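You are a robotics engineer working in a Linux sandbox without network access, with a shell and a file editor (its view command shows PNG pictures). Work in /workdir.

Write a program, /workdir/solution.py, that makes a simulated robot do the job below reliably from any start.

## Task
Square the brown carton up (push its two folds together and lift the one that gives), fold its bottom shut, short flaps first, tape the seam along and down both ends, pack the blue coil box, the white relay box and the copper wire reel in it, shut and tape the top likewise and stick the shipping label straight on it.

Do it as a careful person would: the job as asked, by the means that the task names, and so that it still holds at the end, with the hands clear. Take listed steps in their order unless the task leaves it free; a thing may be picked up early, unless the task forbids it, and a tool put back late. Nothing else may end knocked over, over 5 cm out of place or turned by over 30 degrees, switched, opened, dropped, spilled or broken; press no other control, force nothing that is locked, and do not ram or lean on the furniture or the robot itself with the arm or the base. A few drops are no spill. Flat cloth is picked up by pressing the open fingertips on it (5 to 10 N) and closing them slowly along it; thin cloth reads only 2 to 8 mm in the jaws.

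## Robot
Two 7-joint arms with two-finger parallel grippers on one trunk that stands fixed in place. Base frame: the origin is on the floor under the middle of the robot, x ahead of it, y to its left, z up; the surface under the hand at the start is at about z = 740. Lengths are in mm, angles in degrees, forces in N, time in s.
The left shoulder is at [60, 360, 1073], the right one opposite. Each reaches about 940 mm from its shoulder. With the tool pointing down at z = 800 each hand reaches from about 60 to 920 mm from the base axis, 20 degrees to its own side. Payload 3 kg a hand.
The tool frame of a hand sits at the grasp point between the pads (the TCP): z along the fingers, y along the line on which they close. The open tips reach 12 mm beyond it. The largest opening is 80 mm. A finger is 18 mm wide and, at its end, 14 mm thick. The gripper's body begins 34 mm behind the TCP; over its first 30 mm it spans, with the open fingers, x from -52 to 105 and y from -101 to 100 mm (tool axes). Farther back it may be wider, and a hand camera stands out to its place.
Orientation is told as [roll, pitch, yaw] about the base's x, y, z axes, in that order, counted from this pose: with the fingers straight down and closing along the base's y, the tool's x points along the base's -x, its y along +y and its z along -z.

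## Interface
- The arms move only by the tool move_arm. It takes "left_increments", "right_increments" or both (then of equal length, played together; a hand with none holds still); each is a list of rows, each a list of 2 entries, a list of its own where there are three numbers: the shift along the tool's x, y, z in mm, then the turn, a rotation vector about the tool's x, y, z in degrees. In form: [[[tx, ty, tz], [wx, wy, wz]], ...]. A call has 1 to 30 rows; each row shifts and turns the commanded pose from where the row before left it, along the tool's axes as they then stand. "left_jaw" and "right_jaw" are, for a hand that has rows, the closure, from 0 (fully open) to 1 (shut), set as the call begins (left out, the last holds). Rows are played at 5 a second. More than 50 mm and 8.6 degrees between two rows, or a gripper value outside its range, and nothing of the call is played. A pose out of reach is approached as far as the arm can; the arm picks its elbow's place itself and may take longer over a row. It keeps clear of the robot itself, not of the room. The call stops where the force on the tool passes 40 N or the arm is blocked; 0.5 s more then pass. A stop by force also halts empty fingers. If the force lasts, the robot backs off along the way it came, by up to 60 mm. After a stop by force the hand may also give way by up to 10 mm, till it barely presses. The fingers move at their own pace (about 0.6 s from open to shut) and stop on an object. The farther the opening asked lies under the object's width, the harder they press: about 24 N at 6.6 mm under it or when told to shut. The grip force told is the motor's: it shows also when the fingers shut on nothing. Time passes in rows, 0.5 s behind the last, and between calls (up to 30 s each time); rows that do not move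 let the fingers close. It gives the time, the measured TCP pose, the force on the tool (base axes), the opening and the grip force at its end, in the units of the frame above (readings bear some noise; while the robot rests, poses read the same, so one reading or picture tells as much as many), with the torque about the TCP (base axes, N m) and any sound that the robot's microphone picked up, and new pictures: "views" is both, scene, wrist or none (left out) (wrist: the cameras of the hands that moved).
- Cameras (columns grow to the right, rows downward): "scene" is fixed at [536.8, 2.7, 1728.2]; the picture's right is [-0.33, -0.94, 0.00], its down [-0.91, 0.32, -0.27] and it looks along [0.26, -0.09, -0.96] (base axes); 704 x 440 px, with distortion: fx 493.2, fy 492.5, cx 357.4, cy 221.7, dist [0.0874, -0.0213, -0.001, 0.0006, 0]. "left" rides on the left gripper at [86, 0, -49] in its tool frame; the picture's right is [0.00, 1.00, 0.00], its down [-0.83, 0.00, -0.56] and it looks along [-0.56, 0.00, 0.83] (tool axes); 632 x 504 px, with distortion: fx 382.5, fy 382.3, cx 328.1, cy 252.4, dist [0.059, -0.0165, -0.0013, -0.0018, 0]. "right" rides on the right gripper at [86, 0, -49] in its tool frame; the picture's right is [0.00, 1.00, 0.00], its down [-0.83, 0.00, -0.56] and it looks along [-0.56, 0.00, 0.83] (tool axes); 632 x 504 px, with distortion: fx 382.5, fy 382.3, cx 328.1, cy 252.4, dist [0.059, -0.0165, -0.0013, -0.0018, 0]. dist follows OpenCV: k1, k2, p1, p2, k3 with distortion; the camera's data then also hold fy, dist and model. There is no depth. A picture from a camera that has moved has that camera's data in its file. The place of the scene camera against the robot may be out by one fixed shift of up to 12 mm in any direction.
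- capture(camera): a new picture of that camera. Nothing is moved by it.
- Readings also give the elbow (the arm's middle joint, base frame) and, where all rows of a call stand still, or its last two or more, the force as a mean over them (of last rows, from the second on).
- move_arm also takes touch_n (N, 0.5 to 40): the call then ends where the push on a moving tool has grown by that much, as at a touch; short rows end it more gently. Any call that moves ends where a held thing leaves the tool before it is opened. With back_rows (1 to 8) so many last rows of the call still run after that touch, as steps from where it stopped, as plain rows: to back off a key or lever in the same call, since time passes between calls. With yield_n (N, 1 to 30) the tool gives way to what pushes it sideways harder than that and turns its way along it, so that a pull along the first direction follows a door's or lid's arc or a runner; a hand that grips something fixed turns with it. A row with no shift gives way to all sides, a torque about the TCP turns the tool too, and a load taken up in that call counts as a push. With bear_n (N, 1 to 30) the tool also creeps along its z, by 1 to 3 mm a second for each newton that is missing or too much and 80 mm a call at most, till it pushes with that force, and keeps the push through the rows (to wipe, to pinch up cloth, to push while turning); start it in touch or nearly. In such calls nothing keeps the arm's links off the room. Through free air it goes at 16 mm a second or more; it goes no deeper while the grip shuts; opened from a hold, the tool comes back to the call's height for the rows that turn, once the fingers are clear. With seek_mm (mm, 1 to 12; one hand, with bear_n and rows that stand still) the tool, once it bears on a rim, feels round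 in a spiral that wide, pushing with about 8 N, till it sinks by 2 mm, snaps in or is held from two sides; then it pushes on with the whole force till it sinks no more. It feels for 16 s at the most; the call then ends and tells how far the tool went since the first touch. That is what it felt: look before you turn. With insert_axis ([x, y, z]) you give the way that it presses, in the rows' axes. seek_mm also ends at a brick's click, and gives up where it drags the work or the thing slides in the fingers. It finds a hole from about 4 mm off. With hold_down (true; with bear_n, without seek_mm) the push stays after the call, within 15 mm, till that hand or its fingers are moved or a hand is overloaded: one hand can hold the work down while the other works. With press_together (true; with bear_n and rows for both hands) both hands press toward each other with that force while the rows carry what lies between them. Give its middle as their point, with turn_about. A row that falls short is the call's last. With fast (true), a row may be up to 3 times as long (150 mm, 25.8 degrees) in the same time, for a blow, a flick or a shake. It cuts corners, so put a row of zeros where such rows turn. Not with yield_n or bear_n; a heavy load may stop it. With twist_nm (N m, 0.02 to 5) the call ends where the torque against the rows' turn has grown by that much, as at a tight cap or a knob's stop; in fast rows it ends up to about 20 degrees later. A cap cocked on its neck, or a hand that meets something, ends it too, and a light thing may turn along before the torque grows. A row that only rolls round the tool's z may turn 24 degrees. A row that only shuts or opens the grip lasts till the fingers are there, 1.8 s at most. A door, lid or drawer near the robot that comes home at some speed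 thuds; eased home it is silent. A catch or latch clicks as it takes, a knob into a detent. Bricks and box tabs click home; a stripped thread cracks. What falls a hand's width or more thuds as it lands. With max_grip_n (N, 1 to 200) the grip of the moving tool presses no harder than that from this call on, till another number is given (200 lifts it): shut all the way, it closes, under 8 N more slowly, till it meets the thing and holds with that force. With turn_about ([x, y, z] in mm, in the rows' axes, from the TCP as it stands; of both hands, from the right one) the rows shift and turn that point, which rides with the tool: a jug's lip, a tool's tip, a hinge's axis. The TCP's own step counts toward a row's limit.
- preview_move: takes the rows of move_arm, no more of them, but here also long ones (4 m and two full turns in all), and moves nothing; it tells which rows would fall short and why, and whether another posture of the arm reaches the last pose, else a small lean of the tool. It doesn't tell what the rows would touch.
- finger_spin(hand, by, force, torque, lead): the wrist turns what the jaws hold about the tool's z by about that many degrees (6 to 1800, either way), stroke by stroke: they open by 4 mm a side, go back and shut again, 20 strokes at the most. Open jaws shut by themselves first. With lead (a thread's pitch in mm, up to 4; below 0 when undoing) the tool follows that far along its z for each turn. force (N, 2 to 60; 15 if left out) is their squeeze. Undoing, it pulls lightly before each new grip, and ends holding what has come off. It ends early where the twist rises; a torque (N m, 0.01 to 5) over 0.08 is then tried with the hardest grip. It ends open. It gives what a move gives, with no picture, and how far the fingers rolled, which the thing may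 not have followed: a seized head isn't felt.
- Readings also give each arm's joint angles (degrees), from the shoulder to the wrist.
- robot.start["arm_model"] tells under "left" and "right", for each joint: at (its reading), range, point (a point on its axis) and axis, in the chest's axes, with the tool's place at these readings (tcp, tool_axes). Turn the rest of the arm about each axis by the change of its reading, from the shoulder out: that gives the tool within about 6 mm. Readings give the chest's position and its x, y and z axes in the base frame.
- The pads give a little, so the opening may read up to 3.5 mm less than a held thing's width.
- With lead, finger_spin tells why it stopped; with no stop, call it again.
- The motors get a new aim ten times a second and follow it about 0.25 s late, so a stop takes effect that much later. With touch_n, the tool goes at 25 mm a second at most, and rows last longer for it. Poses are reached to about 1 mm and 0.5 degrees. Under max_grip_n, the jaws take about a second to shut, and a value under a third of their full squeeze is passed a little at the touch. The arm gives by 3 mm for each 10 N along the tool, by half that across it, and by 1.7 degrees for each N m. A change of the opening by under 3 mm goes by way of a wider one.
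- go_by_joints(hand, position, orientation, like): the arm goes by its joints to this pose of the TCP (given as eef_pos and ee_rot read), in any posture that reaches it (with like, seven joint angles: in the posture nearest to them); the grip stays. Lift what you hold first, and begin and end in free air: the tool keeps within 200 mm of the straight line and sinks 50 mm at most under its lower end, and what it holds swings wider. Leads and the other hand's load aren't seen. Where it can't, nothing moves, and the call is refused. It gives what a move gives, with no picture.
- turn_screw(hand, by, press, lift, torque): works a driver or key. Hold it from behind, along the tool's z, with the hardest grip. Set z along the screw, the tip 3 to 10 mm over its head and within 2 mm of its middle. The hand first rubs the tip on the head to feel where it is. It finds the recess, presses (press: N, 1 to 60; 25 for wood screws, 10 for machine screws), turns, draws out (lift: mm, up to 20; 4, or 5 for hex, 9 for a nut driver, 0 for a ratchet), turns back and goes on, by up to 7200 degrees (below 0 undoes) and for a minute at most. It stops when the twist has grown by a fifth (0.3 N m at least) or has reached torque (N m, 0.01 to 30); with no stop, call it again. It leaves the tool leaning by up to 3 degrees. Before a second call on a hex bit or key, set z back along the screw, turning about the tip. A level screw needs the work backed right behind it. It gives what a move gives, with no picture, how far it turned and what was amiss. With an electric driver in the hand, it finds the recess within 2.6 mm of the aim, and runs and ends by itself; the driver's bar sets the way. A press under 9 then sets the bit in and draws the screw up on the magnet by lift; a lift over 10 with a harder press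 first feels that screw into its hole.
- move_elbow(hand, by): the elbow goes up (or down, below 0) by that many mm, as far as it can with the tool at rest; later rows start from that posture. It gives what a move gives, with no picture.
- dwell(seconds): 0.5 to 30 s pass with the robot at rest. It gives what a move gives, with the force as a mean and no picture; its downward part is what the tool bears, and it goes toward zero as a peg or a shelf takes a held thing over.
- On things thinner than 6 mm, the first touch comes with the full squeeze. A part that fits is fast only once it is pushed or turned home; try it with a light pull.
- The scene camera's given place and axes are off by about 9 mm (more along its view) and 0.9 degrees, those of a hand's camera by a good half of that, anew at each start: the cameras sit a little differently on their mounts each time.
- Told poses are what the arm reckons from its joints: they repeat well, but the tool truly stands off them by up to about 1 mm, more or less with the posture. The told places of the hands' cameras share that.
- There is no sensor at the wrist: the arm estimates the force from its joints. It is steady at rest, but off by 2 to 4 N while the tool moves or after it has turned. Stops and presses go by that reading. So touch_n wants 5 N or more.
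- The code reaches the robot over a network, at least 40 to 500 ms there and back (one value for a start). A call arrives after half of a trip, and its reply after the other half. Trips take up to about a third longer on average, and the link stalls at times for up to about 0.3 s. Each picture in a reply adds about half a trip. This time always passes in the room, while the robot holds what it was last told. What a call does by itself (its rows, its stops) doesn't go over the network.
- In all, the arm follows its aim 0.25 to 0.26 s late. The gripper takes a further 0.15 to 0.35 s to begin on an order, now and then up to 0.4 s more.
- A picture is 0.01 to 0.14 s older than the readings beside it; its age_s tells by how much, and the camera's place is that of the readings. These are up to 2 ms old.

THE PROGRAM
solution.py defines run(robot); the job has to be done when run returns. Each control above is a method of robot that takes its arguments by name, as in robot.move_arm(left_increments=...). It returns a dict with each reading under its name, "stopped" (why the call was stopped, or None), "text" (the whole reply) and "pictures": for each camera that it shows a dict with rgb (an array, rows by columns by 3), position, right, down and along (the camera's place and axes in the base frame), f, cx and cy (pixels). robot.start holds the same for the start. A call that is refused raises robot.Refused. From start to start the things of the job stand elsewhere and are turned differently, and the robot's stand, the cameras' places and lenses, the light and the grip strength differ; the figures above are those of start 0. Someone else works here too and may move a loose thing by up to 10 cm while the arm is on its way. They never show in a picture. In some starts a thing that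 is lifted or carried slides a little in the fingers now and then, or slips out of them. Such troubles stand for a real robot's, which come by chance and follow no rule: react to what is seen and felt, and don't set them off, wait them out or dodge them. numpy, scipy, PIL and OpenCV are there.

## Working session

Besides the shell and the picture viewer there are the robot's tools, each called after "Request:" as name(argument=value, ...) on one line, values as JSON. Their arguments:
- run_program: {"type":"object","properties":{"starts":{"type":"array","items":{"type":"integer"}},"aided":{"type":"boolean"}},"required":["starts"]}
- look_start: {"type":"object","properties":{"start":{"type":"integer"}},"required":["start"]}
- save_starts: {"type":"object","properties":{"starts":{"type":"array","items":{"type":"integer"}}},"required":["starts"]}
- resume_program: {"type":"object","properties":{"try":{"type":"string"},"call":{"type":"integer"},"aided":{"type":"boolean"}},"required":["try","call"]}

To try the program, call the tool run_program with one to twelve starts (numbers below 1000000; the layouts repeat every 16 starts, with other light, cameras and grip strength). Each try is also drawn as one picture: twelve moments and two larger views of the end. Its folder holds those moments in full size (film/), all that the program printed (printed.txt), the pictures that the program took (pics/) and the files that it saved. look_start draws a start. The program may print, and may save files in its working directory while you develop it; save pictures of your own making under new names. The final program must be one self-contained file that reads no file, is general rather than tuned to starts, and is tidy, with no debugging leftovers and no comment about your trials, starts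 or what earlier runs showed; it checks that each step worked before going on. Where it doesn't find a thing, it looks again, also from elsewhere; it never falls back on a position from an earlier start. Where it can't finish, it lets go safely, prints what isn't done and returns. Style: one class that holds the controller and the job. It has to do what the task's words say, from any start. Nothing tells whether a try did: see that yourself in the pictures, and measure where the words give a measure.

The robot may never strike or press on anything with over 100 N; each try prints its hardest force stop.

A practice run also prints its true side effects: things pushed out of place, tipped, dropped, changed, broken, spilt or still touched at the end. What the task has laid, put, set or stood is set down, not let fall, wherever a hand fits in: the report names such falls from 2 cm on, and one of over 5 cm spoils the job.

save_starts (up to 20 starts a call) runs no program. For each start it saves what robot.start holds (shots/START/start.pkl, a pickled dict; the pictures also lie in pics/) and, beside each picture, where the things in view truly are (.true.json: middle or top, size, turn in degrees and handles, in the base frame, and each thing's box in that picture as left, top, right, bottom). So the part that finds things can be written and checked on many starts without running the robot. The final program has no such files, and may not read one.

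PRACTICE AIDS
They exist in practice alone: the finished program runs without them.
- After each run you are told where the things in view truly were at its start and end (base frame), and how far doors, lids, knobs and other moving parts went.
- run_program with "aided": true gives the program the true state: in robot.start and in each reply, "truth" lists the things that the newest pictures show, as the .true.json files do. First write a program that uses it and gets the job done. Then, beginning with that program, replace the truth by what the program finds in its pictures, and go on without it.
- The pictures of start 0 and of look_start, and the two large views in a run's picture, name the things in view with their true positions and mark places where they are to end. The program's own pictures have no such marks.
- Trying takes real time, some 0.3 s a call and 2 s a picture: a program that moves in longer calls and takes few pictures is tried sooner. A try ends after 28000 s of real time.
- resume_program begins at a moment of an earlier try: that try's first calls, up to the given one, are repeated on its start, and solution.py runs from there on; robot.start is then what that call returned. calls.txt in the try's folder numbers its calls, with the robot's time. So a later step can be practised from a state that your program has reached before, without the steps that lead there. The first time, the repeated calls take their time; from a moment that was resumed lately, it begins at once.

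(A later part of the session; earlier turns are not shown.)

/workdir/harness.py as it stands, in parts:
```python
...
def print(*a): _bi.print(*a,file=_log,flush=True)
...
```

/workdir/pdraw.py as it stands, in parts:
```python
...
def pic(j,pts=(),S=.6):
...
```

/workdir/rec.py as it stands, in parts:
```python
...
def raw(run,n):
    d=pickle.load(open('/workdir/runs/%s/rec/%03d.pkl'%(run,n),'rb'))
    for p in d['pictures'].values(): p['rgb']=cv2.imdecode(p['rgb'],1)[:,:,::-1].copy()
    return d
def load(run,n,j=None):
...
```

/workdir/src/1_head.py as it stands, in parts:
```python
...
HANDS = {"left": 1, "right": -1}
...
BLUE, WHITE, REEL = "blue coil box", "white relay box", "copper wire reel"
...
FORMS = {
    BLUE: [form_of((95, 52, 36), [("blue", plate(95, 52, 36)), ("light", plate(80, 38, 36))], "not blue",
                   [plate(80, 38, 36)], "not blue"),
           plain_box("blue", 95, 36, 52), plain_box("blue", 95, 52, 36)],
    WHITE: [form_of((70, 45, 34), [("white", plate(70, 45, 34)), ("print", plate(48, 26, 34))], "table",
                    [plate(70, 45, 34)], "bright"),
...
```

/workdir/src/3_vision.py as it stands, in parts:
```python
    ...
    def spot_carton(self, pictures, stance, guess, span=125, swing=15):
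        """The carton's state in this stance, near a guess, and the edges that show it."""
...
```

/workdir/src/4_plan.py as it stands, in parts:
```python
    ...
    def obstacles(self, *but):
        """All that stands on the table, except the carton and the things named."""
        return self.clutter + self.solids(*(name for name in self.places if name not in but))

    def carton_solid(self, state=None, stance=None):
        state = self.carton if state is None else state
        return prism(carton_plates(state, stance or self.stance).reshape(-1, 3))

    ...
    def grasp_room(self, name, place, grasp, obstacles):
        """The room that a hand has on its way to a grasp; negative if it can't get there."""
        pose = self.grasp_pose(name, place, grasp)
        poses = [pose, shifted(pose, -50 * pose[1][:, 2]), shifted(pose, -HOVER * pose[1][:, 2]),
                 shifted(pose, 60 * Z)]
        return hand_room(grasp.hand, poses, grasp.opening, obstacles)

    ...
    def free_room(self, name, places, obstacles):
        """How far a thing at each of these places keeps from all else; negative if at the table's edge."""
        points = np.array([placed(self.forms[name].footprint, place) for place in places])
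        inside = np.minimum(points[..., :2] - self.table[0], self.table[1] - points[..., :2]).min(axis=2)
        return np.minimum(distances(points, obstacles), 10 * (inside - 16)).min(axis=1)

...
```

```bash
cd /workdir && sed -n 256,333p src/3_vision.py; sed -n '/def pack(/,/def pinching/p' src/5_job.py; sed -n '/def drag_carton/,/def squeeze/p' src/5_job.py; sed -n '/def steps/,$p' src/5_job.py
```

```text
    def spot_carton(self, pictures, stance, guess, span=125, swing=15):
        """The carton's state in this stance, near a guess, and the edges that show it."""
        def model(state):
            return carton_plates(state, stance)

        def zones(place):
            return [("card", model(vec(*place, *guess[3:])))]

        yaws = guess[2] + np.arange(-swing, swing + 1, 5)
        score, place = self.search(zones, "not card", guess[:2], span, yaws, pictures, 5.0)
        state = vec(*place, *guess[3:])
        if stance == "lying":
            spread = vec(15, 15, 5, 8, 0.1, 0.1, 0.1, 0.1)
            state = self.scan(stance, state, [3], range(2, 136, 7), pictures)
        else:
            spread = vec(15, 15, 5, 3, 10, 10, 10, 10)
            state[:4] = self.refine(model, "card", state, spread, pictures, (10,))[0][:4]
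            state = self.scan(stance, state, (FAR, LEFT, NEAR, RIGHT), range(-75, 91, 15), pictures)
        state, share, finds = self.refine(model, "card", state, spread, pictures, (14, 7, 4))
        return SimpleNamespace(stance=stance, place=state, model=model, finds=finds, score=score, share=share)

    def scan(self, stance, state, indices, angles, pictures):
        """Set each of these angles of the carton so that it best covers the card in sight."""
        cards = [cv2.resize((ramp(picture.colours[..., 0], 0.15, 0.4) - 0.5) * picture.seen, None,
                            fx=1 / 3, fy=1 / 3, interpolation=cv2.INTER_AREA) for picture in pictures]

        def cover(index, angle):
            trial = state.copy()
            trial[index] = angle
            plates, total = carton_plates(trial, stance), 0.0
            for picture, card in zip(pictures, cards):
                pixels, depth = self.project(picture, plates)
                if depth.min() > 15:
                    outline = np.zeros(card.shape, np.uint8)
                    for plate_pixels in np.int32((pixels - 1) / 3 * 16):
                        cv2.fillConvexPoly(outline, cv2.convexHull(plate_pixels), 1, shift=4)
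                    total += card[outline > 0].sum() * (3 * depth.mean() / picture.lens[0, 0]) ** 2
            return total - 14 * abs(angle - state[index])

        state = state.copy()
        for index in indices:
            state[index] = max([state[index], *angles], key=lambda angle: cover(index, angle))
        return state

    def find_carton(self):
        """Update the carton's stance and state from the newest pictures; if need be, search more widely."""
        sight = self.spot_carton(list(self.pictures.values()), self.stance, self.carton)
        if sight.share < 0.7:
            for camera in ("scene", *HANDS):
                if camera not in self.pictures:
                    self.call("capture", camera=camera)
            shapes = ([(angle, 0, 0, 0, 0) for angle in (2, 25, 50, 78)] if self.stance == "lying" else
                      [(90, short, long, short, long) for short, long in
                       ((0, 0), (0, -60), (-60, -60), (65, -60), (65, 40), (90, 90))])
            guesses = [(self.stance, vec(*self.carton[:3], *shape)) for shape in (self.carton[3:], *shapes)]
            for stance, guess in filter(None, [self.before_turn, *guesses]):
                other = self.spot_carton(list(self.pictures.values()), stance, guess, 200, 35)
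                sight = max(sight, other, key=lambda sight: sight.share)
                if sight.share > 0.7:
                    break
        if sight.share < 0.55:
            raise RuntimeError(f"the carton isn't seen {self.stance}")
        self.stance, self.carton, self.before_turn = sight.stance, sight.place, None
        return self.carton

    def view_carton(self):
        """Look at the carton from both sides and from above, with both hands off it."""
        self.travel(self.lookout("left"), self.lookout("right"), views="both")
        self.unwind(*HANDS)
        if not self.pictures:
            self.travel(self.lookout("left"), self.lookout("right"), views="both")
        return self.find_carton()

    def carton_now(self):
        """The carton's state from the newest pictures if all cameras have just seen it, or a new view."""
        at_lookout = all(np.linalg.norm(self.aim[hand][0] - self.lookout(hand)[0]) < 10 for hand in HANDS)
        return self.find_carton() if at_lookout and len(self.pictures) == 3 else self.view_carton()

    def pack(self, name):
        """Set one good on the carton's floor, with the hand turned so that it fits in."""
        self.open_out()
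        contents = self.contents()
        fallen_in = contents > self.filled.setdefault(name, contents) + 400
        self.park("right")
        if name not in self.places:
            try:
                self.find(name, 0.75 if fallen_in else 0.5)
            except RuntimeError:
                if fallen_in:
                    return
                raise
        self.arrange([name], placed(disc(90, 0), self.carton))
        self.pick(name, self.packing_grasps(name, self.places[name])[0], 2)
        del self.places[name]
        length, width, tall = self.forms[name].size
        lean, shift, depth, (along, across), roll, height = PACKING[name]
        height += (tall - depth) * cos(roll) + width / 2 * sin(roll)
        s, w = axes(self.carton[2])
        pose = at_tip(on_table(self.carton, height) + s * along + w * across, turn(w, -roll) @ leaning(-w, lean))
        above = shifted(pose, (190 - height) * Z)
        self.rise("left", height=above[0][2])
        self.travel(left=[above, shifted(pose, 30 * Z)], step=35)
        if self.move(left=pose, step=6, touch=22):
            self.move(left=shifted(self.aim["left"], -8 * Z), step=4)
        self.grip("left", width + (22 if roll else 10))
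        del self.held["left"]
        self.move(left=[shifted(pose, 20 * Z - 0.3 * roll * s), shifted(above, -roll * s)], step=20, views="both")
        lid = 0.7 * plate(length, width, 0) + (tall + 5) * Z
        middle = on_table(self.carton) + s * along + w * (across - shift)
        score, _ = self.search(lambda place: [("not card", [placed(lid, place)])], "any", middle[:2], 18,
                               [self.carton[2] + 90], [self.pictures["left"]], 3.0)
        if score < 0.5:
            raise RuntimeError(f"the {name} isn't seen in the carton")

    def pinching(self, place, back=0.0, up=0.0):
    def drag_carton(self, start, end, height):
        """Slide the carton along the table under the right hand's open fingertips."""
        self.drag("right", *(at_tip(on_table(place, height), leaning(-axes(place[2])[0], 0))
                             for place in (start, end)), 80, 7)

    def square_up(self):
        """Open the flat carton and fold it beyond square, so that it springs back to square."""
        for _ in range(8):
            state = self.carton_now()
            off_site = abs(state[:3] - self.site) / (12, 12, 4)
            if state[3] > 70 or self.stance != "lying":
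                return
            if state[3] > 15:
                self.overfold(state[:3], state[3])
            elif off_site.max() > 1:
                middles = [place - vec(*axes(place[2])[1][:2], 0) * SHORT for place in (state[:3], self.site)]
                self.drag_carton(*middles, 11.6)
                self.carton[:3] = self.site
            else:
                self.pop_open(state[:3])
        raise RuntimeError("the carton doesn't stay square")

    def squeeze(self, yaw):
    def steps(self):
        return [("find the things", self.survey),
                ("make room", self.make_room),
                ("square the carton up", self.square_up),
                ("stand it up", self.stand_up),
                ("shut and tape the bottom", self.seal),
                ("turn it over", self.turn_over),
                *((f"pack the {name}", lambda name=name: self.pack(name)) for name in GOODS),
                ("shut and tape the top", self.seal),
                ("stick the label on", self.stick_label)]

    def attempt(self, title, step):
        for _ in range(8):
            try:
                step()
                return True
            except RuntimeError as trouble:
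                print(f"Trying to {title}: {trouble}")
                self.let_go()
        return False

    def run(self):
        steps = self.steps()
        while steps and self.attempt(*steps[0]):
            steps.pop(0)
        self.attempt("take the hands away", lambda: self.park(*HANDS))
        print("Not done: " + "; ".join(title for title, _ in steps) if steps else "The job is done.")
```

```bash
cd /workdir && ./py rec.py 082_start56 3 0.65 212:sl 213:slr; cat > /tmp/a.py <<'E'
from rec import *
for n in (203,204,205,212,213):
    d=raw('082_start56',n); r=d['readings']
    print(n,r['time_s'],r['left_eef_pos'],r['left_ee_rot'],r['left_joint angles'],r['left_elbow'],'|',r['right_eef_pos'],r['right_joint angles'],r.get('heard'))
    print([ (t['name'],t['centre']) for t in d['truth'] if t['name'] in('brown carton','blue coil box')])
E
./py /tmp/a.py; sed -n 211,215p runs/082_start56/calls.txt | cut -c1-600; sed -n '/^def wrist_roll/,/^def /p;/^PACKING/,/^[A-Z]/p' src/1_head.py; sed -n 113,148p src/2_motion.py
```

```text
203 565.1 [606.6, 80.1, 1101.1] [0.0, -13.1, -70.2] [45.6, 5.8, -21.5, 109.8, 13.8, 56.3, -52.6] [157.0, 304.0, 1380.2] | [371.3, -541.3, 1030.0] [-30.3, -30.7, 0.0, 155.2, 0.2, 55.7, -30.4] None
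[('brown carton', [643.0, -190.0, 792.0]), ('blue coil box', [645.0, 360.0, 758.0])]
204 569.1 [633.6, 352.2, 883.1] [-0.3, -20.2, 30.5] [36.5, 20.5, -33.9, 134.1, -2.1, 12.0, 38.5] [228.0, 293.0, 1345.0] | [371.1, -541.4, 1030.1] [-30.3, -30.7, 0.0, 155.2, 0.2, 55.7, -30.5] None
[('brown carton', [643.0, -190.0, 792.0]), ('blue coil box', [645.0, 360.0, 758.0])]
205 570.7 [654.8, 363.7, 817.8] [-0.2, -20.2, 30.5] [26.3, 31.6, -24.1, 128.3, 3.4, 6.0, 34.3] [281.0, 289.1, 1303.2] | [371.1, -541.4, 1030.0] [-30.3, -30.7, 0.0, 155.2, 0.2, 55.7, -30.5] None
[('brown carton', [643.0, -190.0, 792.0]), ('blue coil box', [645.0, 360.0, 758.0])]
212 587.9 [724.7, -95.4, 940.6] [-28.8, -17.8, 70.0] [66.8, 53.4, -40.6, 79.3, 8.5, 34.0, 104.9] [224.0, 114.1, 1210.9] | [371.3, -541.4, 1029.9] [-30.3, -30.7, 0.0, 155.2, 0.2, 55.7, -30.5] None
[('brown carton', [622.0, -440.0, 792.0]), ('blue coil box', [754.0, -136.0, 758.0])]
213 592.9 [606.8, 80.1, 1101.7] [0.3, -13.2, -70.4] [32.5, 5.3, -7.8, 110.1, 12.0, 55.7, -51.6] [159.0, 309.9, 1380.0] | [607.3, -321.2, 1101.3] [-3.7, -3.4, 4.3, 119.5, 14.2, 60.2, -76.4] None
[('brown carton', [622.0, -440.0, 792.0]), ('blue coil box', [754.0, -136.0, 758.0])]
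211 585.5 s move_arm
212 587.9 s move_arm
213 592.9 s move_arm
214 596.9 s capture
215 597.2 s capture
def wrist_roll(hand, pose):
    """About the angle of the last joint, which turns from -209 to 119; the arms mirror each other."""
    return wrap(HANDS[hand] * (azimuth(pose[1][:, 1]) - 90 - azimuth(pose[0] - shoulder(hand))), -45)


def tracks_along(paths, step, degrees, rest):
PACKING = {BLUE: (20, 30, 12, (60, 50), 27, 12.4), WHITE: (20, 15, 12, (-6, 50), 0, 12.6),
           REEL: (-33, 0, 16, (-6, -35), 0, 7.6)}
GOODS = tuple(PACKING)
    def grip(self, hand, opening):
        """Set the jaws, wait for them, and return the opening that they reach."""
        self.move(**{hand: self.aim[hand]}, rest=4, jaws={hand: opening})
        return self.opening(hand)

    def rise(self, *hands, height=960):
        """Lift the hands straight up, and inward only as far as their reach asks."""
        self.move(**{hand: within_reach(hand, shifted(self.aim[hand], max(0, height - self.aim[hand][0][2]) * Z))
                     for hand in hands})

    def park(self, *hands):
        """Take the hands out of the scene camera's view of the table."""
        self.travel(**{hand: (vec(370, 540 * HANDS[hand], 1030), TOOL_DOWN) for hand in hands},
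                    views="scene")

    def lookout(self, hand):
        """The pose from which a hand's camera sees the whole carton from its own side."""
        return looking(vec(575, -120 + 290 * HANDS[hand], 1130), on_table(WORK, 100))

    def unwind(self, *hands):
        """Bring arms whose joints have drifted back to a plain posture; only in free air."""
        for hand in hands:
            joints = self.readings[hand + "_joint angles"]
            if abs(joints[2]) < 25 and abs(joints[4]) < 60 and joints[5] > 15:
                continue
            position, rotation = self.aim[hand]
            angles = Rotation.from_matrix(rotation @ TOOL_DOWN).as_euler("xyz", degrees=True)
            like = [-HANDS[hand] * azimuth(position - shoulder(hand)), 10, 0, 110, 0, 60,
                    wrist_roll(hand, self.aim[hand])]
            try:
                self.call("go_by_joints", hand=hand, position=position.tolist(),
                          orientation=angles.tolist(), like=[float(angle) for angle in like])
            except RuntimeError as trouble:
                print(f"The {hand} arm keeps its posture: {trouble}")
            self.aim[hand] = self.pose(hand)
```

View /workdir/pics/a.png

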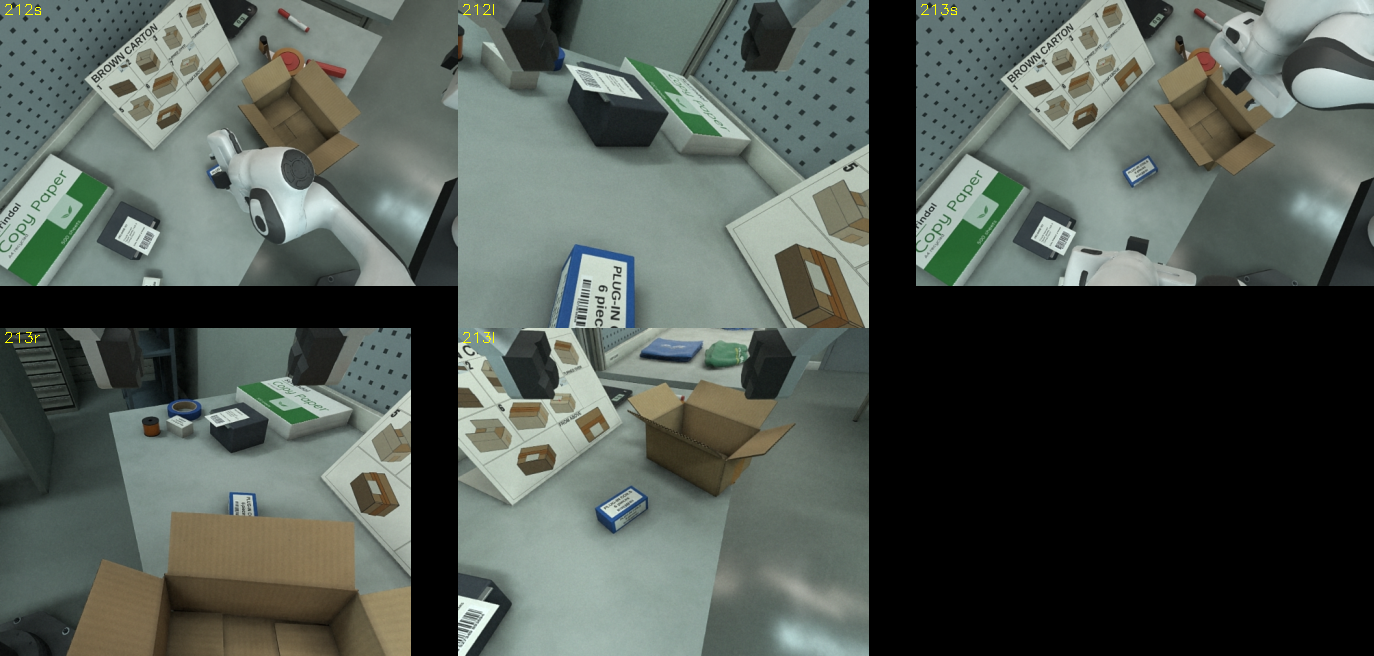

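```bash
cd /workdir && awk '/== 7 /,0' runs/082_start67/log.txt | cut -c1-230 | head -90; sed -n 149,183p src/4_plan.py
```

```text
== 7 pack the white relay box call 181 t 502.2 cpu 43
182 507.1 pack>open_out>align>view_carton l[ 607   82 1101] e1.0 F[-2 -3 -4] w74.4 r[ 606 -321 1101] e0.8 F[2 1 0] w56.1  PIC
184 510.5 pack>open_out>align>view_carton l[ 607   81 1101] e0.2 F[-2 -3 -4] w74.4 r[ 606 -321 1101] e0.8 F[0 0 0] w56.1  PIC
      carton upright srl [ 678 -122  -30   92  -54  -54  -55  -55] sc0.87 sh0.95 err [-0.   1.8  0.5 -0.2] bbf=90 btf=-54 fbf=90 ftf=-55 ltf=-54 lw=87 rbf=89 rtf=-56
      carton upright srl [ 678 -122  -30   92  -54  -54  -55  -55] sc0.88 sh0.95 err [-0.   1.8  0.5 -0.2] bbf=90 btf=-54 fbf=90 ftf=-55 ltf=-54 lw=87 rbf=89 rtf=-56
      carton upright srl [ 678 -122  -30   92  -54  -54  -55  -55] sc0.88 sh0.95 err [-0.   1.8  0.5 -0.2] bbf=90 btf=-54 fbf=90 ftf=-55 ltf=-54 lw=87 rbf=89 rtf=-56
      carton upright srl [ 678 -122  -30   92  -54  -54  -55  -55] sc0.88 sh0.95 err [-0.   1.8  0.5 -0.2] bbf=90 btf=-54 fbf=90 ftf=-55 ltf=-54 lw=87 rbf=89 rtf=-56
185 514.3 pack>park r[ 370 -541 1029] e1.3 F[1 1 0] w56.1  PIC
186 517.2 pack>pick l[674 354 880] e2.1 F[-2 -3 -4] w67.3  PIC
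      spot white relay box 0 left [660.6 330.5  60.1] sc0.50 sh0.93 err [0.6 1.5 0.1] 
187 518.6 pack>pick l[661 333 814] e2.4 F[-2 -2 -4] w67.3  PIC
      spot white relay box 0 left None err None [ 610.  341. -120.]
188 520.7 pack>pick>look_again>rise l[662 334 999] e1.7 F[-2 -3 -4] w67.3  
189 524.8 pack>pick>look_again>find>park l[ 368  540 1028] e2.3 F[ 0 -1 -1] w67.3 r[ 370 -540 1029] e0.8 F[ 1 -1  0] w56.1  PIC
      spot white relay box 0 scene [600.9 343.7  60.2] sc0.62 sh0.81 err [ 0.9 -0.3  0.2] 
FAILED pack the white relay box the white relay box isn't where it was
193 526.7 let_go>rise l[ 369  539 1048] e2.1 F[-1 -1 -2] w67.3  
194 527.6 let_go>rise r[ 370 -541 1049] e0.9 F[ 1  0 -1] w56.1  
195 531.1 pack>open_out>align>view_carton l[ 607   81 1100] e0.9 F[-3 -3 -3] w67.3 r[ 606 -321 1101] e1.0 F[-1  0  0] w56.1  PIC
      carton upright srl [ 678 -122  -30   92  -55  -54  -55  -28] sc0.88 sh0.85 err [-0.4  2.   0.5 -0.2] bbf=90 btf=-54 fbf=90 ftf=-55 ltf=-54 lw=87 rbf=89 rtf=-56
      carton upright srl [ 678 -122  -30   92  -55  -54  -55  -27] sc0.85 sh0.85 err [-0.4  2.   0.5 -0.2] bbf=90 btf=-54 fbf=90 ftf=-55 ltf=-54 lw=87 rbf=89 rtf=-56
196 534.6 pack>open_out>splay l[732 -30 898] e1.5 F[-2 -3 -5] w56.4 r[ 636 -197  913] e1.4 F[0 0 0] w56.1  
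197 538.1 pack>open_out>splay l[740 -17 844] e3.3 F[-3 -2  3] w56.4 r[ 616 -230  843] e2.5 F[0 0 6] w56.1  
198 541.3 pack>open_out>splay l[749   0 990] e0.8 F[-2 -2 -4] w56.4 r[ 606 -245  990] e0.9 F[1 0 0] w56.1  
199 543.6 pack>open_out>splay>view_carton l[ 607   81 1101] e0.7 F[-2 -2 -2] w56.4 r[ 605 -322 1102] e2.1 F[-1  0  0] w56.1  PIC
      carton upright srl [ 678 -121  -31   92  -54  -59  -55  -58] sc0.87 sh0.95 err [-0.   1.4  0.5 -0.5] bbf=90 btf=-60 fbf=90 ftf=-58 ltf=-54 lw=87 rbf=89 rtf=-56
      carton upright srl [ 678 -121  -31   92  -54  -59  -55  -58] sc0.88 sh0.95 err [-0.   1.4  0.5 -0.5] bbf=90 btf=-60 fbf=90 ftf=-58 ltf=-54 lw=87 rbf=89 rtf=-56
      carton upright srl [ 678 -121  -31   92  -54  -59  -55  -58] sc0.88 sh0.95 err [-0.   1.4  0.5 -0.5] bbf=90 btf=-60 fbf=90 ftf=-58 ltf=-54 lw=87 rbf=89 rtf=-56
200 547.5 pack>park r[ 370 -541 1029] e1.5 F[1 2 0] w56.1  PIC
201 550.6 pack>pick l[614 368 880] e1.5 F[-2 -4 -5] w67.3  PIC
      spot white relay box 0 left [600.8 345.5  59.5] sc0.48 sh0.93 err [ 0.8  1.5 -0.5] 
202 552.1 pack>pick l[603 348 814] e1.8 F[-2 -3 -4] w67.3  PIC
      spot white relay box 0 left [599.8 345.2  59.6] sc0.32 sh0.72 err [-0.2  1.2 -0.4] 
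203 554.8 pack>pick l[594 335 772] e2.1 F[1 0 0] w67.3  
204 556.6 pack>pick>grip l[594 335 772] e2.0 F[ 0  1 -1] w44.6  
205 558.4 pack>rise l[594 335 940] e1.4 F[ 1 -1 -2] w44.6  
206 564.8 pack l[697 -78 816] e1.2 F[3 2 5] w44.6  
207 566.6 pack l[697 -79 789] e2.8 F[-1  0  5] w44.6  
208 569.3 pack>grip l[697 -79 789] e3.1 F[-1  0  1] w55.5  
209 571.5 pack l[697 -78 941] e0.8 F[ 0  1 -1] w55.5  PIC
      !search 0.98 [690.8 -87.7  59.5]
== 8 pack the copper wire reel call 209 t 571.5 cpu 48
210 576.2 pack>open_out>align>view_carton l[ 607   81 1100] e0.9 F[-2 -1 -3] w55.5 r[ 606 -321 1101] e0.9 F[0 1 0] w56.1  PIC
      carton upright srl [ 674 -125  -30   92  -54  -59  -55  -27] sc0.85 sh0.84 err [-0.5  1.9  0.5 -0.1] bbf=90 btf=-59 fbf=90 ftf=-58 ltf=-54 lw=87 rbf=89 rtf=-56
      carton upright srl [ 674 -125  -30   92  -54  -59  -55  -27] sc0.82 sh0.84 err [-0.5  1.9  0.5 -0.1] bbf=90 btf=-59 fbf=90 ftf=-58 ltf=-54 lw=87 rbf=89 rtf=-56
211 580.0 pack>open_out>splay l[730 -29 894] e1.3 F[-2 -2 -5] w55.5 r[ 632 -200  914] e1.3 F[0 1 0] w56.1  
212 583.4 pack>open_out>splay l[736 -19 844] e3.0 F[-3 -1  2] w55.5 r[ 613 -233  843] e2.4 F[-1 -2  6] w56.1  
213 586.7 pack>open_out>splay l[746  -2 990] e1.0 F[-3 -2 -6] w55.5 r[ 603 -249  990] e1.2 F[0 0 1] w56.1  
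214 588.9 pack>open_out>splay>view_carton l[ 607   82 1100] e1.0 F[-1  0 -4] w55.5 r[ 606 -321 1101] e1.4 F[ 0  1 -1] w56.1  PIC
      carton upright srl [ 674 -125  -30   92  -54  -62  -55  -60] sc0.85 sh0.95 err [-0.3  2.2  0.5 -0.2] bbf=90 btf=-62 fbf=90 ftf=-60 ltf=-54 lw=87 rbf=89 rtf=-56
      carton upright srl [ 674 -125  -30   92  -54  -62  -55  -60] sc0.85 sh0.95 err [-0.3  2.2  0.5 -0.2] bbf=90 btf=-62 fbf=90 ftf=-60 ltf=-54 lw=87 rbf=89 rtf=-56
      carton upright srl [ 674 -125  -30   92  -54  -62  -55  -60] sc0.85 sh0.95 err [-0.3  2.2  0.5 -0.2] bbf=90 btf=-62 fbf=90 ftf=-60 ltf=-54 lw=87 rbf=89 rtf=-56
215 592.8 pack>park r[ 370 -541 1028] e1.8 F[2 0 0] w56.1  PIC
216 595.4 pack>pick l[678 165 869] e1.6 F[-1  0 -2] w72.5  PIC
      spot copper wire reel 0 left [660.1 231.4  -0. ] sc0.76 sh0.71 err [ 0.1  0.4 -0. ] 
217 596.8 pack>pick l[667 201 810] e2.4 F[ 0 -1 -4] w72.5  PIC
      spot copper wire reel 0 left [660.  231.6   0. ] sc0.87 sh0.94 err [-0.   0.6  0. ] 
218 599.3 pack>pick l[661 225 773] e1.7 F[ 0 -1  1] w72.5  
219 601.2 pack>pick>grip l[661 225 773] e1.6 F[ 0 -1  1] w49.6  
220 602.8 pack>rise l[661 226 939] e2.0 F[ 1 -1 -2] w49.6  
221 606.0 pack l[658   9 940] e201.2 F[0 0 2] w0.0 thud  STOP stopped in row 13 (left hand): the held thing left the tool; the commanded pose is now the measured 
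FAILED pack the copper wire reel stopped in row 13 (left hand): the held thing left the tool; the commanded pose is now the measured one
225 608.6 let_go>grip l[658  10 940] e0.8 F[-1  1  3] w40.0  
226 609.8 let_go>rise l[ 658   10 1000] e1.1 F[-1  0  3] w40.0  
227 610.6 let_go>rise r[ 370 -541 1048] e2.0 F[ 0  0 -1] w56.1  
228 614.2 pack>open_out>align>view_carton l[ 606   82 1102] e1.2 F[-2  0  0] w40.0 r[ 604 -322 1101] e3.1 F[1 0 0] w56.1  PIC
      carton upright srl [ 674 -125  -30   92  -54  -62  -55  -60] sc0.85 sh0.95 err [-0.5  2.3  0.5 -0.2] bbf=90 btf=-62 fbf=90 ftf=-60 ltf=-54 lw=87 rbf=89 rtf=-56
      carton upright srl [ 674 -125  -30   92  -54  -62  -55  -60] sc0.85 sh0.95 err [-0.5  2.3  0.5 -0.2] bbf=90 btf=-62 fbf=90 ftf=-60 ltf=-54 lw=87 rbf=89 rtf=-56
      carton upright srl [ 674 -125  -30   92  -54  -62  -55  -60] sc0.85 sh0.95 err [-0.5  2.3  0.5 -0.2] bbf=90 btf=-62 fbf=90 ftf=-60 ltf=-54 lw=87 rbf=89 rtf=-56
      carton upright srl [ 674 -125  -30   92  -54  -62  -55  -60] sc0.85 sh0.95 err [-0.5  2.3  0.5 -0.2] bbf=90 btf=-62 fbf=90 ftf=-60 ltf=-54 lw=87 rbf=89 rtf=-56
229 618.7 pack>park r[ 371 -538 1030] e2.0 F[1 0 0] w56.1  PIC
230 622.4 pack>find>park l[ 369  541 1030] e1.3 F[0 2 3] w40.0 r[ 371 -538 1030] e2.1 F[0 0 1] w56.1  PIC
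      spot copper wire reel 0 scene [711.4  76.4   0. ] sc0.91 sh0.74 err [-0.6 -0.6  0. ] 
231 626.2 pack>find l[ 570  202 1081] e1.8 F[-1  0  3] w80.0  PIC
      spot copper wire reel 0 left [710.5  77.5  -0. ] sc0.90 sh0.83 err [-1.5  0.5 -0. ] 
232 630.0 pack>find>park l[ 369  541 1031] e1.6 F[-2  1  2] w80.0  PIC
FAILED pack the copper wire reel there is no room to arrange the goods
236 661.6 let_go>rise l[ 370  540 1051] e0.8 F[0 1 1] w80.0  
237 662.5 let_go>rise r[ 372 -539 1050] e1.9 F[ 2  0 -1] w56.1  
238 666.0 pack>open_out>align>view_carton l[ 606   81 1102] e1.5 F[-1  1  0] w80.0 r[ 608 -320 1102] e1.4 F[ 1  1 -2] w56.1  PIC
      carton upright srl [ 675 -125  -30   92  -54  -62  -55  -60] sc0.85 sh0.96 err [-0.2  2.3  0.5 -0.2] bbf=90 btf=-62 fbf=90 ftf=-60 ltf=-54 lw=87 rbf=89 rtf=-56
      carton upright srl [ 675 -125  -30   92  -54  -62  -55  -60] sc0.85 sh0.96 err [-0.2  2.3  0.5 -0.2] bbf=90 btf=-62 fbf=90 ftf=-60 ltf=-54 lw=87 rbf=89 rtf=-56
      carton upright srl [ 675 -125  -30   92  -54  -62  -55  -60] sc0.85 sh0.96 err [-0.2  2.3  0.5 -0.2] bbf=90 btf=-62 fbf=90 ftf=-60 ltf=-54 lw=87 rbf=89 rtf=-56
      carton upright srl [ 675 -125  -30   92  -54  -62  -55  -60] sc0.85 sh0.96 err [-0.2  2.3  0.5 -0.2] bbf=90 btf=-62 fbf=90 ftf=-60 ltf=-54 lw=87 rbf=89 rtf=-56
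239 670.2 pack>park r[ 371 -539 1030] e1.5 F[1 0 0] w56.1  PIC
FAILED pack the copper wire reel there is no room to arrange the goods
243 701.8 let_go>rise l[ 607   82 1122] e0.8 F[-2  0 -1] w80.0  
244 702.6 let_go>rise r[ 371 -539 1050] e1.5 F[ 1 -1  0] w56.1  
245 705.4 pack>open_out>align>view_carton l[ 607   82 1101] e1.0 F[-1  1  0] w80.0 r[ 608 -319 1102] e1.9 F[1 0 0] w56.1  PIC
      carton upright srl [ 675 -125  -30   92  -54  -62  -55  -60] sc0.85 sh0.95 err [-0.2  2.2  0.5 -0.2] bbf=90 btf=-62 fbf=90 ftf=-60 ltf=-54 lw=87 rbf=89 rtf=-56
    def nudging(self, place, hand, lean, roll, press):
        """Shut fingertips on top of a thing; the hand leans toward its shoulder."""
        point = placed(vec(*press), place)
        rotation = leaning(axes(azimuth(point - shoulder(hand)))[0], -lean) @ turn(Z, -HANDS[hand] * roll)
        return at_tip(point + Z * (abs(rotation[2, :2]) @ (9, 14)), rotation)

    def plan_nudge(self, name):
        """A near place to slide a thing to, where it can be gripped, and the hand's way; or None."""
        start, obstacles = self.places[name], self.obstacles(name) + [self.carton_solid()]
        if self.moving_grasps(name, start, obstacles):
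            return None
        least = min(8, self.free_room(name, [start], obstacles)[0] - 2)
        ways = list(product(HANDS, (0, 20, 35, 45), (180, 90, 270, 45, 20, 0), self.forms[name].presses))
        for distance, heading in product((40, 60, 80, 110, 150, 200, 260), range(0, 360, 20)):
            path = [start + axes(heading)[0] * distance * share for share in (0, 0.25, 0.5, 0.75, 1)]
            if (self.free_room(name, path, obstacles).min() > least
                    and all(self.moving_grasps(name, place, obstacles) for place in path[-2:])):
                for way in sorted(ways, key=lambda way: way[1]):
                    if hand_room(way[0], [self.nudging(place, *way) for place in path[::2]], 4, obstacles) > 3:
                        return path[-1], way
        return None

    def plan_topple(self, start, obstacles):
        """A hand and its rising stroke that push the gun off its edge, to where there is room."""
        def cost(side):
            area = placed(block((20, 160), (-150 * side, -30 * side), (0,)), start)
            return (np.linalg.norm(area.mean(axis=0) - on_table((720, -520)))
                    - 20 * min(10, clearance(area, obstacles)) - 40 * side * self.forms[GUN].facing)

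        for side, lean, hand, roll in product(sorted((1, -1), key=cost), (0, 20, 35), HANDS, range(0, 360, 30)):
            stroke = [self.nudging(start, hand, lean, roll, (67, side * y, z)) for y, z in ((55, 62), (-25, 112))]
            if min(hand_room(hand, stroke, 4, obstacles), hand_room(hand, stroke[:1], 4, self.solids(GUN))) > 4:
                return hand, stroke
        raise RuntimeError("the gun can't be reached where it stands")
```

```bash
cd /workdir && sed -n '/def hinges/,/def fold_short_flaps/p' src/5_job.py; sed -n '/^def hand_parts/,/^def wrist_roll/p' src/1_head.py; cat rtest.py | head -40
```

```text
    def hinges(self):
        """The middle of each upper flap's hinge, with the direction outward from it."""
        s, w = axes(self.carton[2])
        middle = vec(*self.carton[:2], MIDDLE[self.stance])
        return {FAR: (middle + s * LONG + Z * SHORT_WALL, s), NEAR: (middle - s * LONG + Z * SHORT_WALL, -s),
                LEFT: (middle + w * SHORT + Z * LONG_WALL, w), RIGHT: (middle - w * SHORT + Z * LONG_WALL, -w)}

    def align(self):
        """Lead the standing carton by its right flap to the working place."""
        for _ in range(3):
            start = self.carton_now().copy()
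            if (abs(start[:3] - WORK) < (18, 18, 6)).all():
                return
            angle = np.clip(start[RIGHT], -60, 30)

            def pose(progress, radius=58):
                place = start[:3] + (WORK - start[:3]) * progress
                s, w = axes(place[2])
                along = Z * cos(angle) + w * sin(angle)
                hinge = vec(*place[:2], MIDDLE[self.stance] + LONG_WALL + 1) - w * (SHORT + CARD / 2)
                return hinge + radius * along, frame(-along, -s)

            self.travel(right=[shifted(pose(0, 110), 40 * Z), pose(0, 110), pose(0)], jaws={"right": 56})
            if self.grip("right", 0) < 0.5:
                raise RuntimeError("the flap isn't in the jaws")
            self.move(right=[pose(k) for k in np.linspace(0.2, 1, 5)], step=15, degrees=5)
            self.grip("right", 40)
            self.move(right=[pose(1, 110), shifted(pose(1, 110), 40 * Z)])
            self.carton[:3] = WORK
        raise RuntimeError("the carton doesn't stay at the working place")

    def splay(self, left_flap, right_flap):
        """Bend two opposite flaps outward till they stay out of the way."""
        leans = {LEFT: (5, 20), RIGHT: (5, 20), NEAR: (5, 20), FAR: (0, 8)}
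        for _ in range(3):
            state = self.carton_now()
            if max(state[left_flap], state[right_flap]) < -45:
                return
            hinges = self.hinges()
            flaps = dict(zip(HANDS, (left_flap, right_flap)))
            first = {hand: np.clip(state[flap], -60, 40) for hand, flap in flaps.items()}

            def at(hand, angle, radius=58, gap=0):
                lean = np.interp(angle, [-60, 0], leans[flaps[hand]])
                return inside_flap(*hinges[flaps[hand]], angle, radius, lean, gap)

            self.travel(*([at(hand, 0, 135, 12 + max(first[hand], 0)), at(hand, first[hand], 58, 12)]
                          for hand in HANDS), jaws={"left": 56, "right": 56})
            bends = np.linspace(0, max(first.values()) + 105, 12)
            self.move(*([at(hand, max(first[hand] - bend, -105)) for bend in bends] for hand in HANDS),
                      step=15, rest=2)
            retreat = (-70, 65, 5), (-40, 75, 10), (-25, 140, 10), (-40, 150, 30)
            self.travel(*([within_reach(hand, at(hand, *way)) for way in retreat] for hand in HANDS), step=20)
            self.carton[[left_flap, right_flap]] = -60
        raise RuntimeError("the flaps don't stay spread")

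    def open_out(self):
        self.align()
        self.splay(LEFT, RIGHT)
        if self.stance == "upright":
            self.splay(NEAR, FAR)

    def fold_short_flaps(self):
def hand_parts(opening, spacing=np.inf):
    """Blocks of the gripper in its tool frame: four of the fingers, body, plug, camera, wrist."""
    gap = opening / 2
    finger = [block((-9, 9), (gap, gap + 14), (-9, 12), spacing),
              block((-11, 11), (gap, gap + 24), (-34, -9), spacing)]
    return [*finger, *(part * vec(1, -1, 1) for part in finger),
            block((-31, 31), (-101, 101), (-100, -34), spacing),
            block((-52, -31), (-11, 11), (-100, -45), spacing),
            block((70, 105), (-22, 22), (-70, -34), spacing),
            block((-45, 45), (-45, 45), (-240, -100), 2 * spacing)]


def hand_points(poses, opening):
    points = np.vstack(hand_parts(opening, 18))
    return np.vstack([position + points @ rotation.T for position, rotation in poses])


def hand_room(hand, poses, opening, obstacles):
    """How far a hand keeps from the obstacles and the end of its reach; negative if it can't get there."""
    spare = min(spare_reach(hand, pose) for pose in poses) + 5
    if spare < 0 or not all(-202 < wrist_roll(hand, pose) < 111 for pose in poses):
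        return -1.0
    points = hand_points(poses, opening)
    points = points[points[:, 2] < max(top for _, top in obstacles) + 25]
    return min(spare, clearance(points, obstacles), points[:, 2].min() - TABLE + 5)


def shoulder(hand):
    return vec(60, 360 * HANDS[hand], 1073)


def spare_reach(hand, pose):
    """How much farther the wrist could stretch at this pose."""
    fingers = pose[1][:, 2]
    arm = pose[0] - 210 * fingers - shoulder(hand)
    along = arm @ fingers
    return 719 - np.hypot(along, np.linalg.norm(arm - along * fingers) - 88)


def within_reach(hand, pose, spare=10):
    """This pose in free air, drawn in toward the shoulder as far as need be."""
    while spare_reach(hand, pose) < spare:
        pose = shifted(pose, 4 * unit((shoulder(hand) - pose[0]) * vec(1, 1, 0)))
    return pose


def wrist_roll(hand, pose):
from pdraw import *
rng=np.random.default_rng(int(sys.argv[1])); bad=[]; N=int(sys.argv[2]); counts=[]
for k in range(N):
    j=layout(int(rng.integers(16)))
    for n in GOODS: del j.places[n]
    j.places[LABEL]=j.places[LABEL]+rng.normal(0,(20,25,8))
    for n in GOODS:
        while True:
            p=vec(rng.triangular(590,660,920),j.carton[1]+rng.uniform(100,480),rng.uniform(0,180))
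            if j.free_room(n,[p],j.obstacles()+[j.carton_solid()])[0]>14: break
        j.places[n]=p
    im=pic(j,S=.4); o=[]
    def mv(name,spot,*a): o.append(name); j.places[name]=spot
    j.nudge_good=j.shift_good=mv
    try:
        j.make_room(); j.stance='upright'; j.carton=vec(*WORK,90,-55,-55,-55,-55)
        for n in GOODS: j.arrange([n],placed(disc(90,0),j.carton)); del j.places[n]
        counts.append(len(o))
    except RuntimeError as e: cv2.putText(im,j.stance+str(len(j.places)),(3,15),0,.5,(0,0,0)); bad.append(im)
print('moves',np.bincount(counts),'failed',len(bad))
if bad: sheet(bad,3,'pics/r%s.png'%sys.argv[1])
```

```bash
cd /workdir && cat > /tmp/a.py <<'E'
from pdraw import *
j=load('082_start67',239); d=raw('082_start67',239); j.forms={n:FORMS[n][k] for n,k in d['state']['formno'].items()}
print(j.places,j.carton)
name=REEL; p=j.places[name]; obs=j.obstacles(name)+[j.carton_solid()]
for hand in HANDS:
  for lean in (0,-15,-30,-35,-50,-60):
    r=[]
    for h in range(0,360,15):
        g=NS(hand=hand,lean=lean,shift=0,depth=14,heading=h,opening=72)
        r.append(j.grasp_room(name,p,g,obs))
    print(hand,lean,np.round(r).astype(int))
print(j.forms[name].presses, j.free_room(name,[p],obs))
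cv2.imwrite('pics/a.png',np.vstack([cv2.resize(j.pictures['scene'].rgb[:,:,::-1],(900,562)),pic(j,S=1)]))
E
./py /tmp/a.py
```

```text
{'shipping label': array([842.8,  85. ,  -0.1]), 'tape gun': array([ 732.2, -612.4,   10.3]), 'copper wire reel': array([710.5,  77.5,  -0. ])} [ 674.6 -124.8  -30.2   92.4  -54.2  -61.9  -54.7  -60.2]
left 0 [-55 -45 -41 -59 -57 -59  -1  -1  -1 -57 -53 -57 -55 -45 -29  -7  -4  -7  -7 -24 -49 -57 -53 -57]
left -15 [-48 -36 -37 -44 -41 -44  -1  -1  -1  -1 -53 -59 -62 -56 -46 -30 -29 -29 -28 -43 -62 -61 -53 -54]
left -30 [ -1  -1  -1 -23 -20 -23  -1  -1  -1  -1 -53 -59 -68 -66 -59 -50 -50 -50 -48  -1  -1  -1  -1  -1]
left -35 [ -1  -1  -1 -15 -19 -20  -1  -1  -1  -1 -53 -59 -71 -72 -63 -56 -57 -57 -53  -1  -1  -1  -1  -1]
left -50 [ -1  -1  -1  -1 -31 -22  -1  -1  -1  -1 -53 -59 -72 -81 -81 -74 -78 -76  -1  -1  -1  -1  -1  -1]
left -60 [ -1  -1  -1  -1  -1 -26  -1  -1  -1  -1 -47 -60 -72 -93 -90 -87 -94  -1  -1  -1  -1  -1  -1  -1]
right 0 [-55 -45 -41 -59 -57 -59 -53 -41 -49 -57 -53 -57 -55 -45 -29  -7  -1  -1  -1 -24 -49 -57 -53 -57]
right -15 [ -1  -1  -1  -1  -1  -1  -1  -1 -36 -54 -53 -59 -62 -56 -46 -30  -1  -1  -1 -43 -62 -61  -1  -1]
right -30 [ -1  -1  -1  -1  -1  -1  -1  -1  -1 -46 -53 -59 -68 -66 -59 -50  -1  -1  -1 -58 -68  -1  -1  -1]
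right -35 [ -1  -1  -1  -1  -1  -1  -1  -1  -1 -42 -53 -59 -71 -72 -63 -56  -1  -1  -1 -63 -72  -1  -1  -1]
right -50 [ -1  -1  -1  -1  -1  -1  -1  -1  -1 -29 -53 -59 -72 -81 -81 -74  -1  -1  -1 -81  -1  -1  -1  -1]
right -60 [ -1  -1  -1  -1  -1  -1  -1  -1  -1 -21 -47 -60 -72 -93 -90 -87  -1  -1  -1 -90  -1  -1  -1  -1]
[(0, 0, 40)] [23.4]
```

View /workdir/pics/a.png

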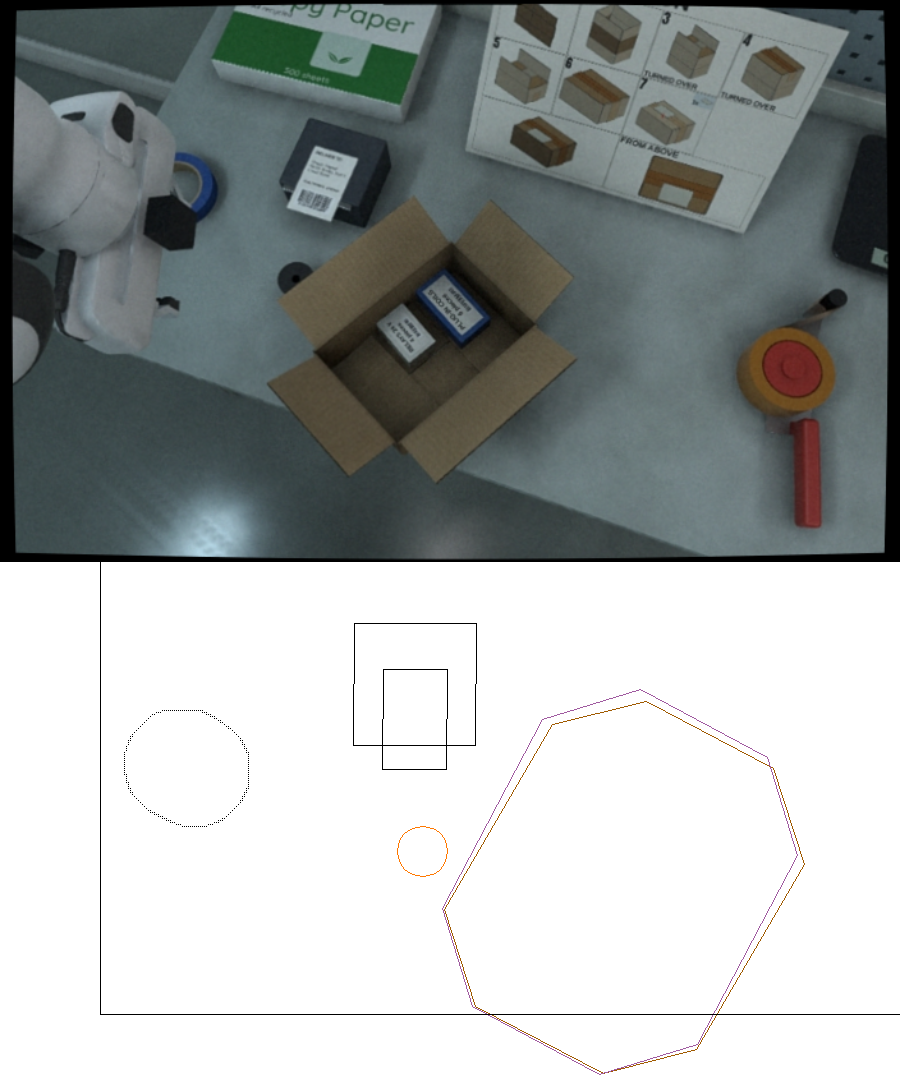

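```bash
cd /workdir && cat > /tmp/a.py <<'E'
from rec import *
import re
for run in sorted(glob.glob('runs/082_*')):
    run=run[5:]; o=[]
    for l in open('runs/%s/log.txt'%run):
        m=re.match(r' *(\d+) +[\d.]+ pack l.*PIC',l)
        if m:
            j=load(run,int(m[1])); t=time.time()
            r=[j.spot_carton([j.pictures[c] for c in cs],'upright',j.carton,110,10) for cs in(('scene',),('scene','left'))]
            o.append(' '.join('%.2f/%.0f'%(x.share,np.linalg.norm((x.place-j.carton)[:2])) for x in r))
    print(run,' | '.join(o),'%.1f'%(time.time()-t))
E
./py /tmp/a.py
```

```text
082_start56 0.07/163 0.12/110 0.3
082_start57 0.58/73 0.91/5 | 0.27/140 0.38/26 | 0.90/0 0.96/0 0.4
082_start58 0.07/128 0.65/7 | 0.00/156 0.00/36 | 0.34/38 0.84/2 0.3
082_start59 0.16/117 0.82/4 | 0.00/0 0.00/46 | 0.52/37 0.95/4 0.3
082_start61 0.27/103 0.91/3 | 0.00/135 0.73/6 | 0.57/41 0.96/1 0.3
082_start62 0.60/93 0.89/2 | 0.06/125 0.86/7 | 0.61/69 0.95/3 0.4
082_start63 0.00/142 0.85/5 | 0.00/141 0.89/5 | 0.46/34 0.96/1 0.3
082_start64 0.56/46 0.94/4 | 0.66/65 0.96/4 | 0.92/1 0.97/1 0.3
082_start65 0.91/6 0.91/6 | 0.86/5 0.72/5 | 0.93/2 0.94/1 0.4
082_start66 0.10/120 0.90/4 | 0.00/135 0.91/9 | 0.57/36 0.96/2 0.4
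082_start67 0.36/33 0.88/6 | 0.65/59 0.65/5 0.4
082_start68 0.86/6 0.86/6 | 0.84/6 0.84/6 | 0.94/1 0.97/2 0.4
```

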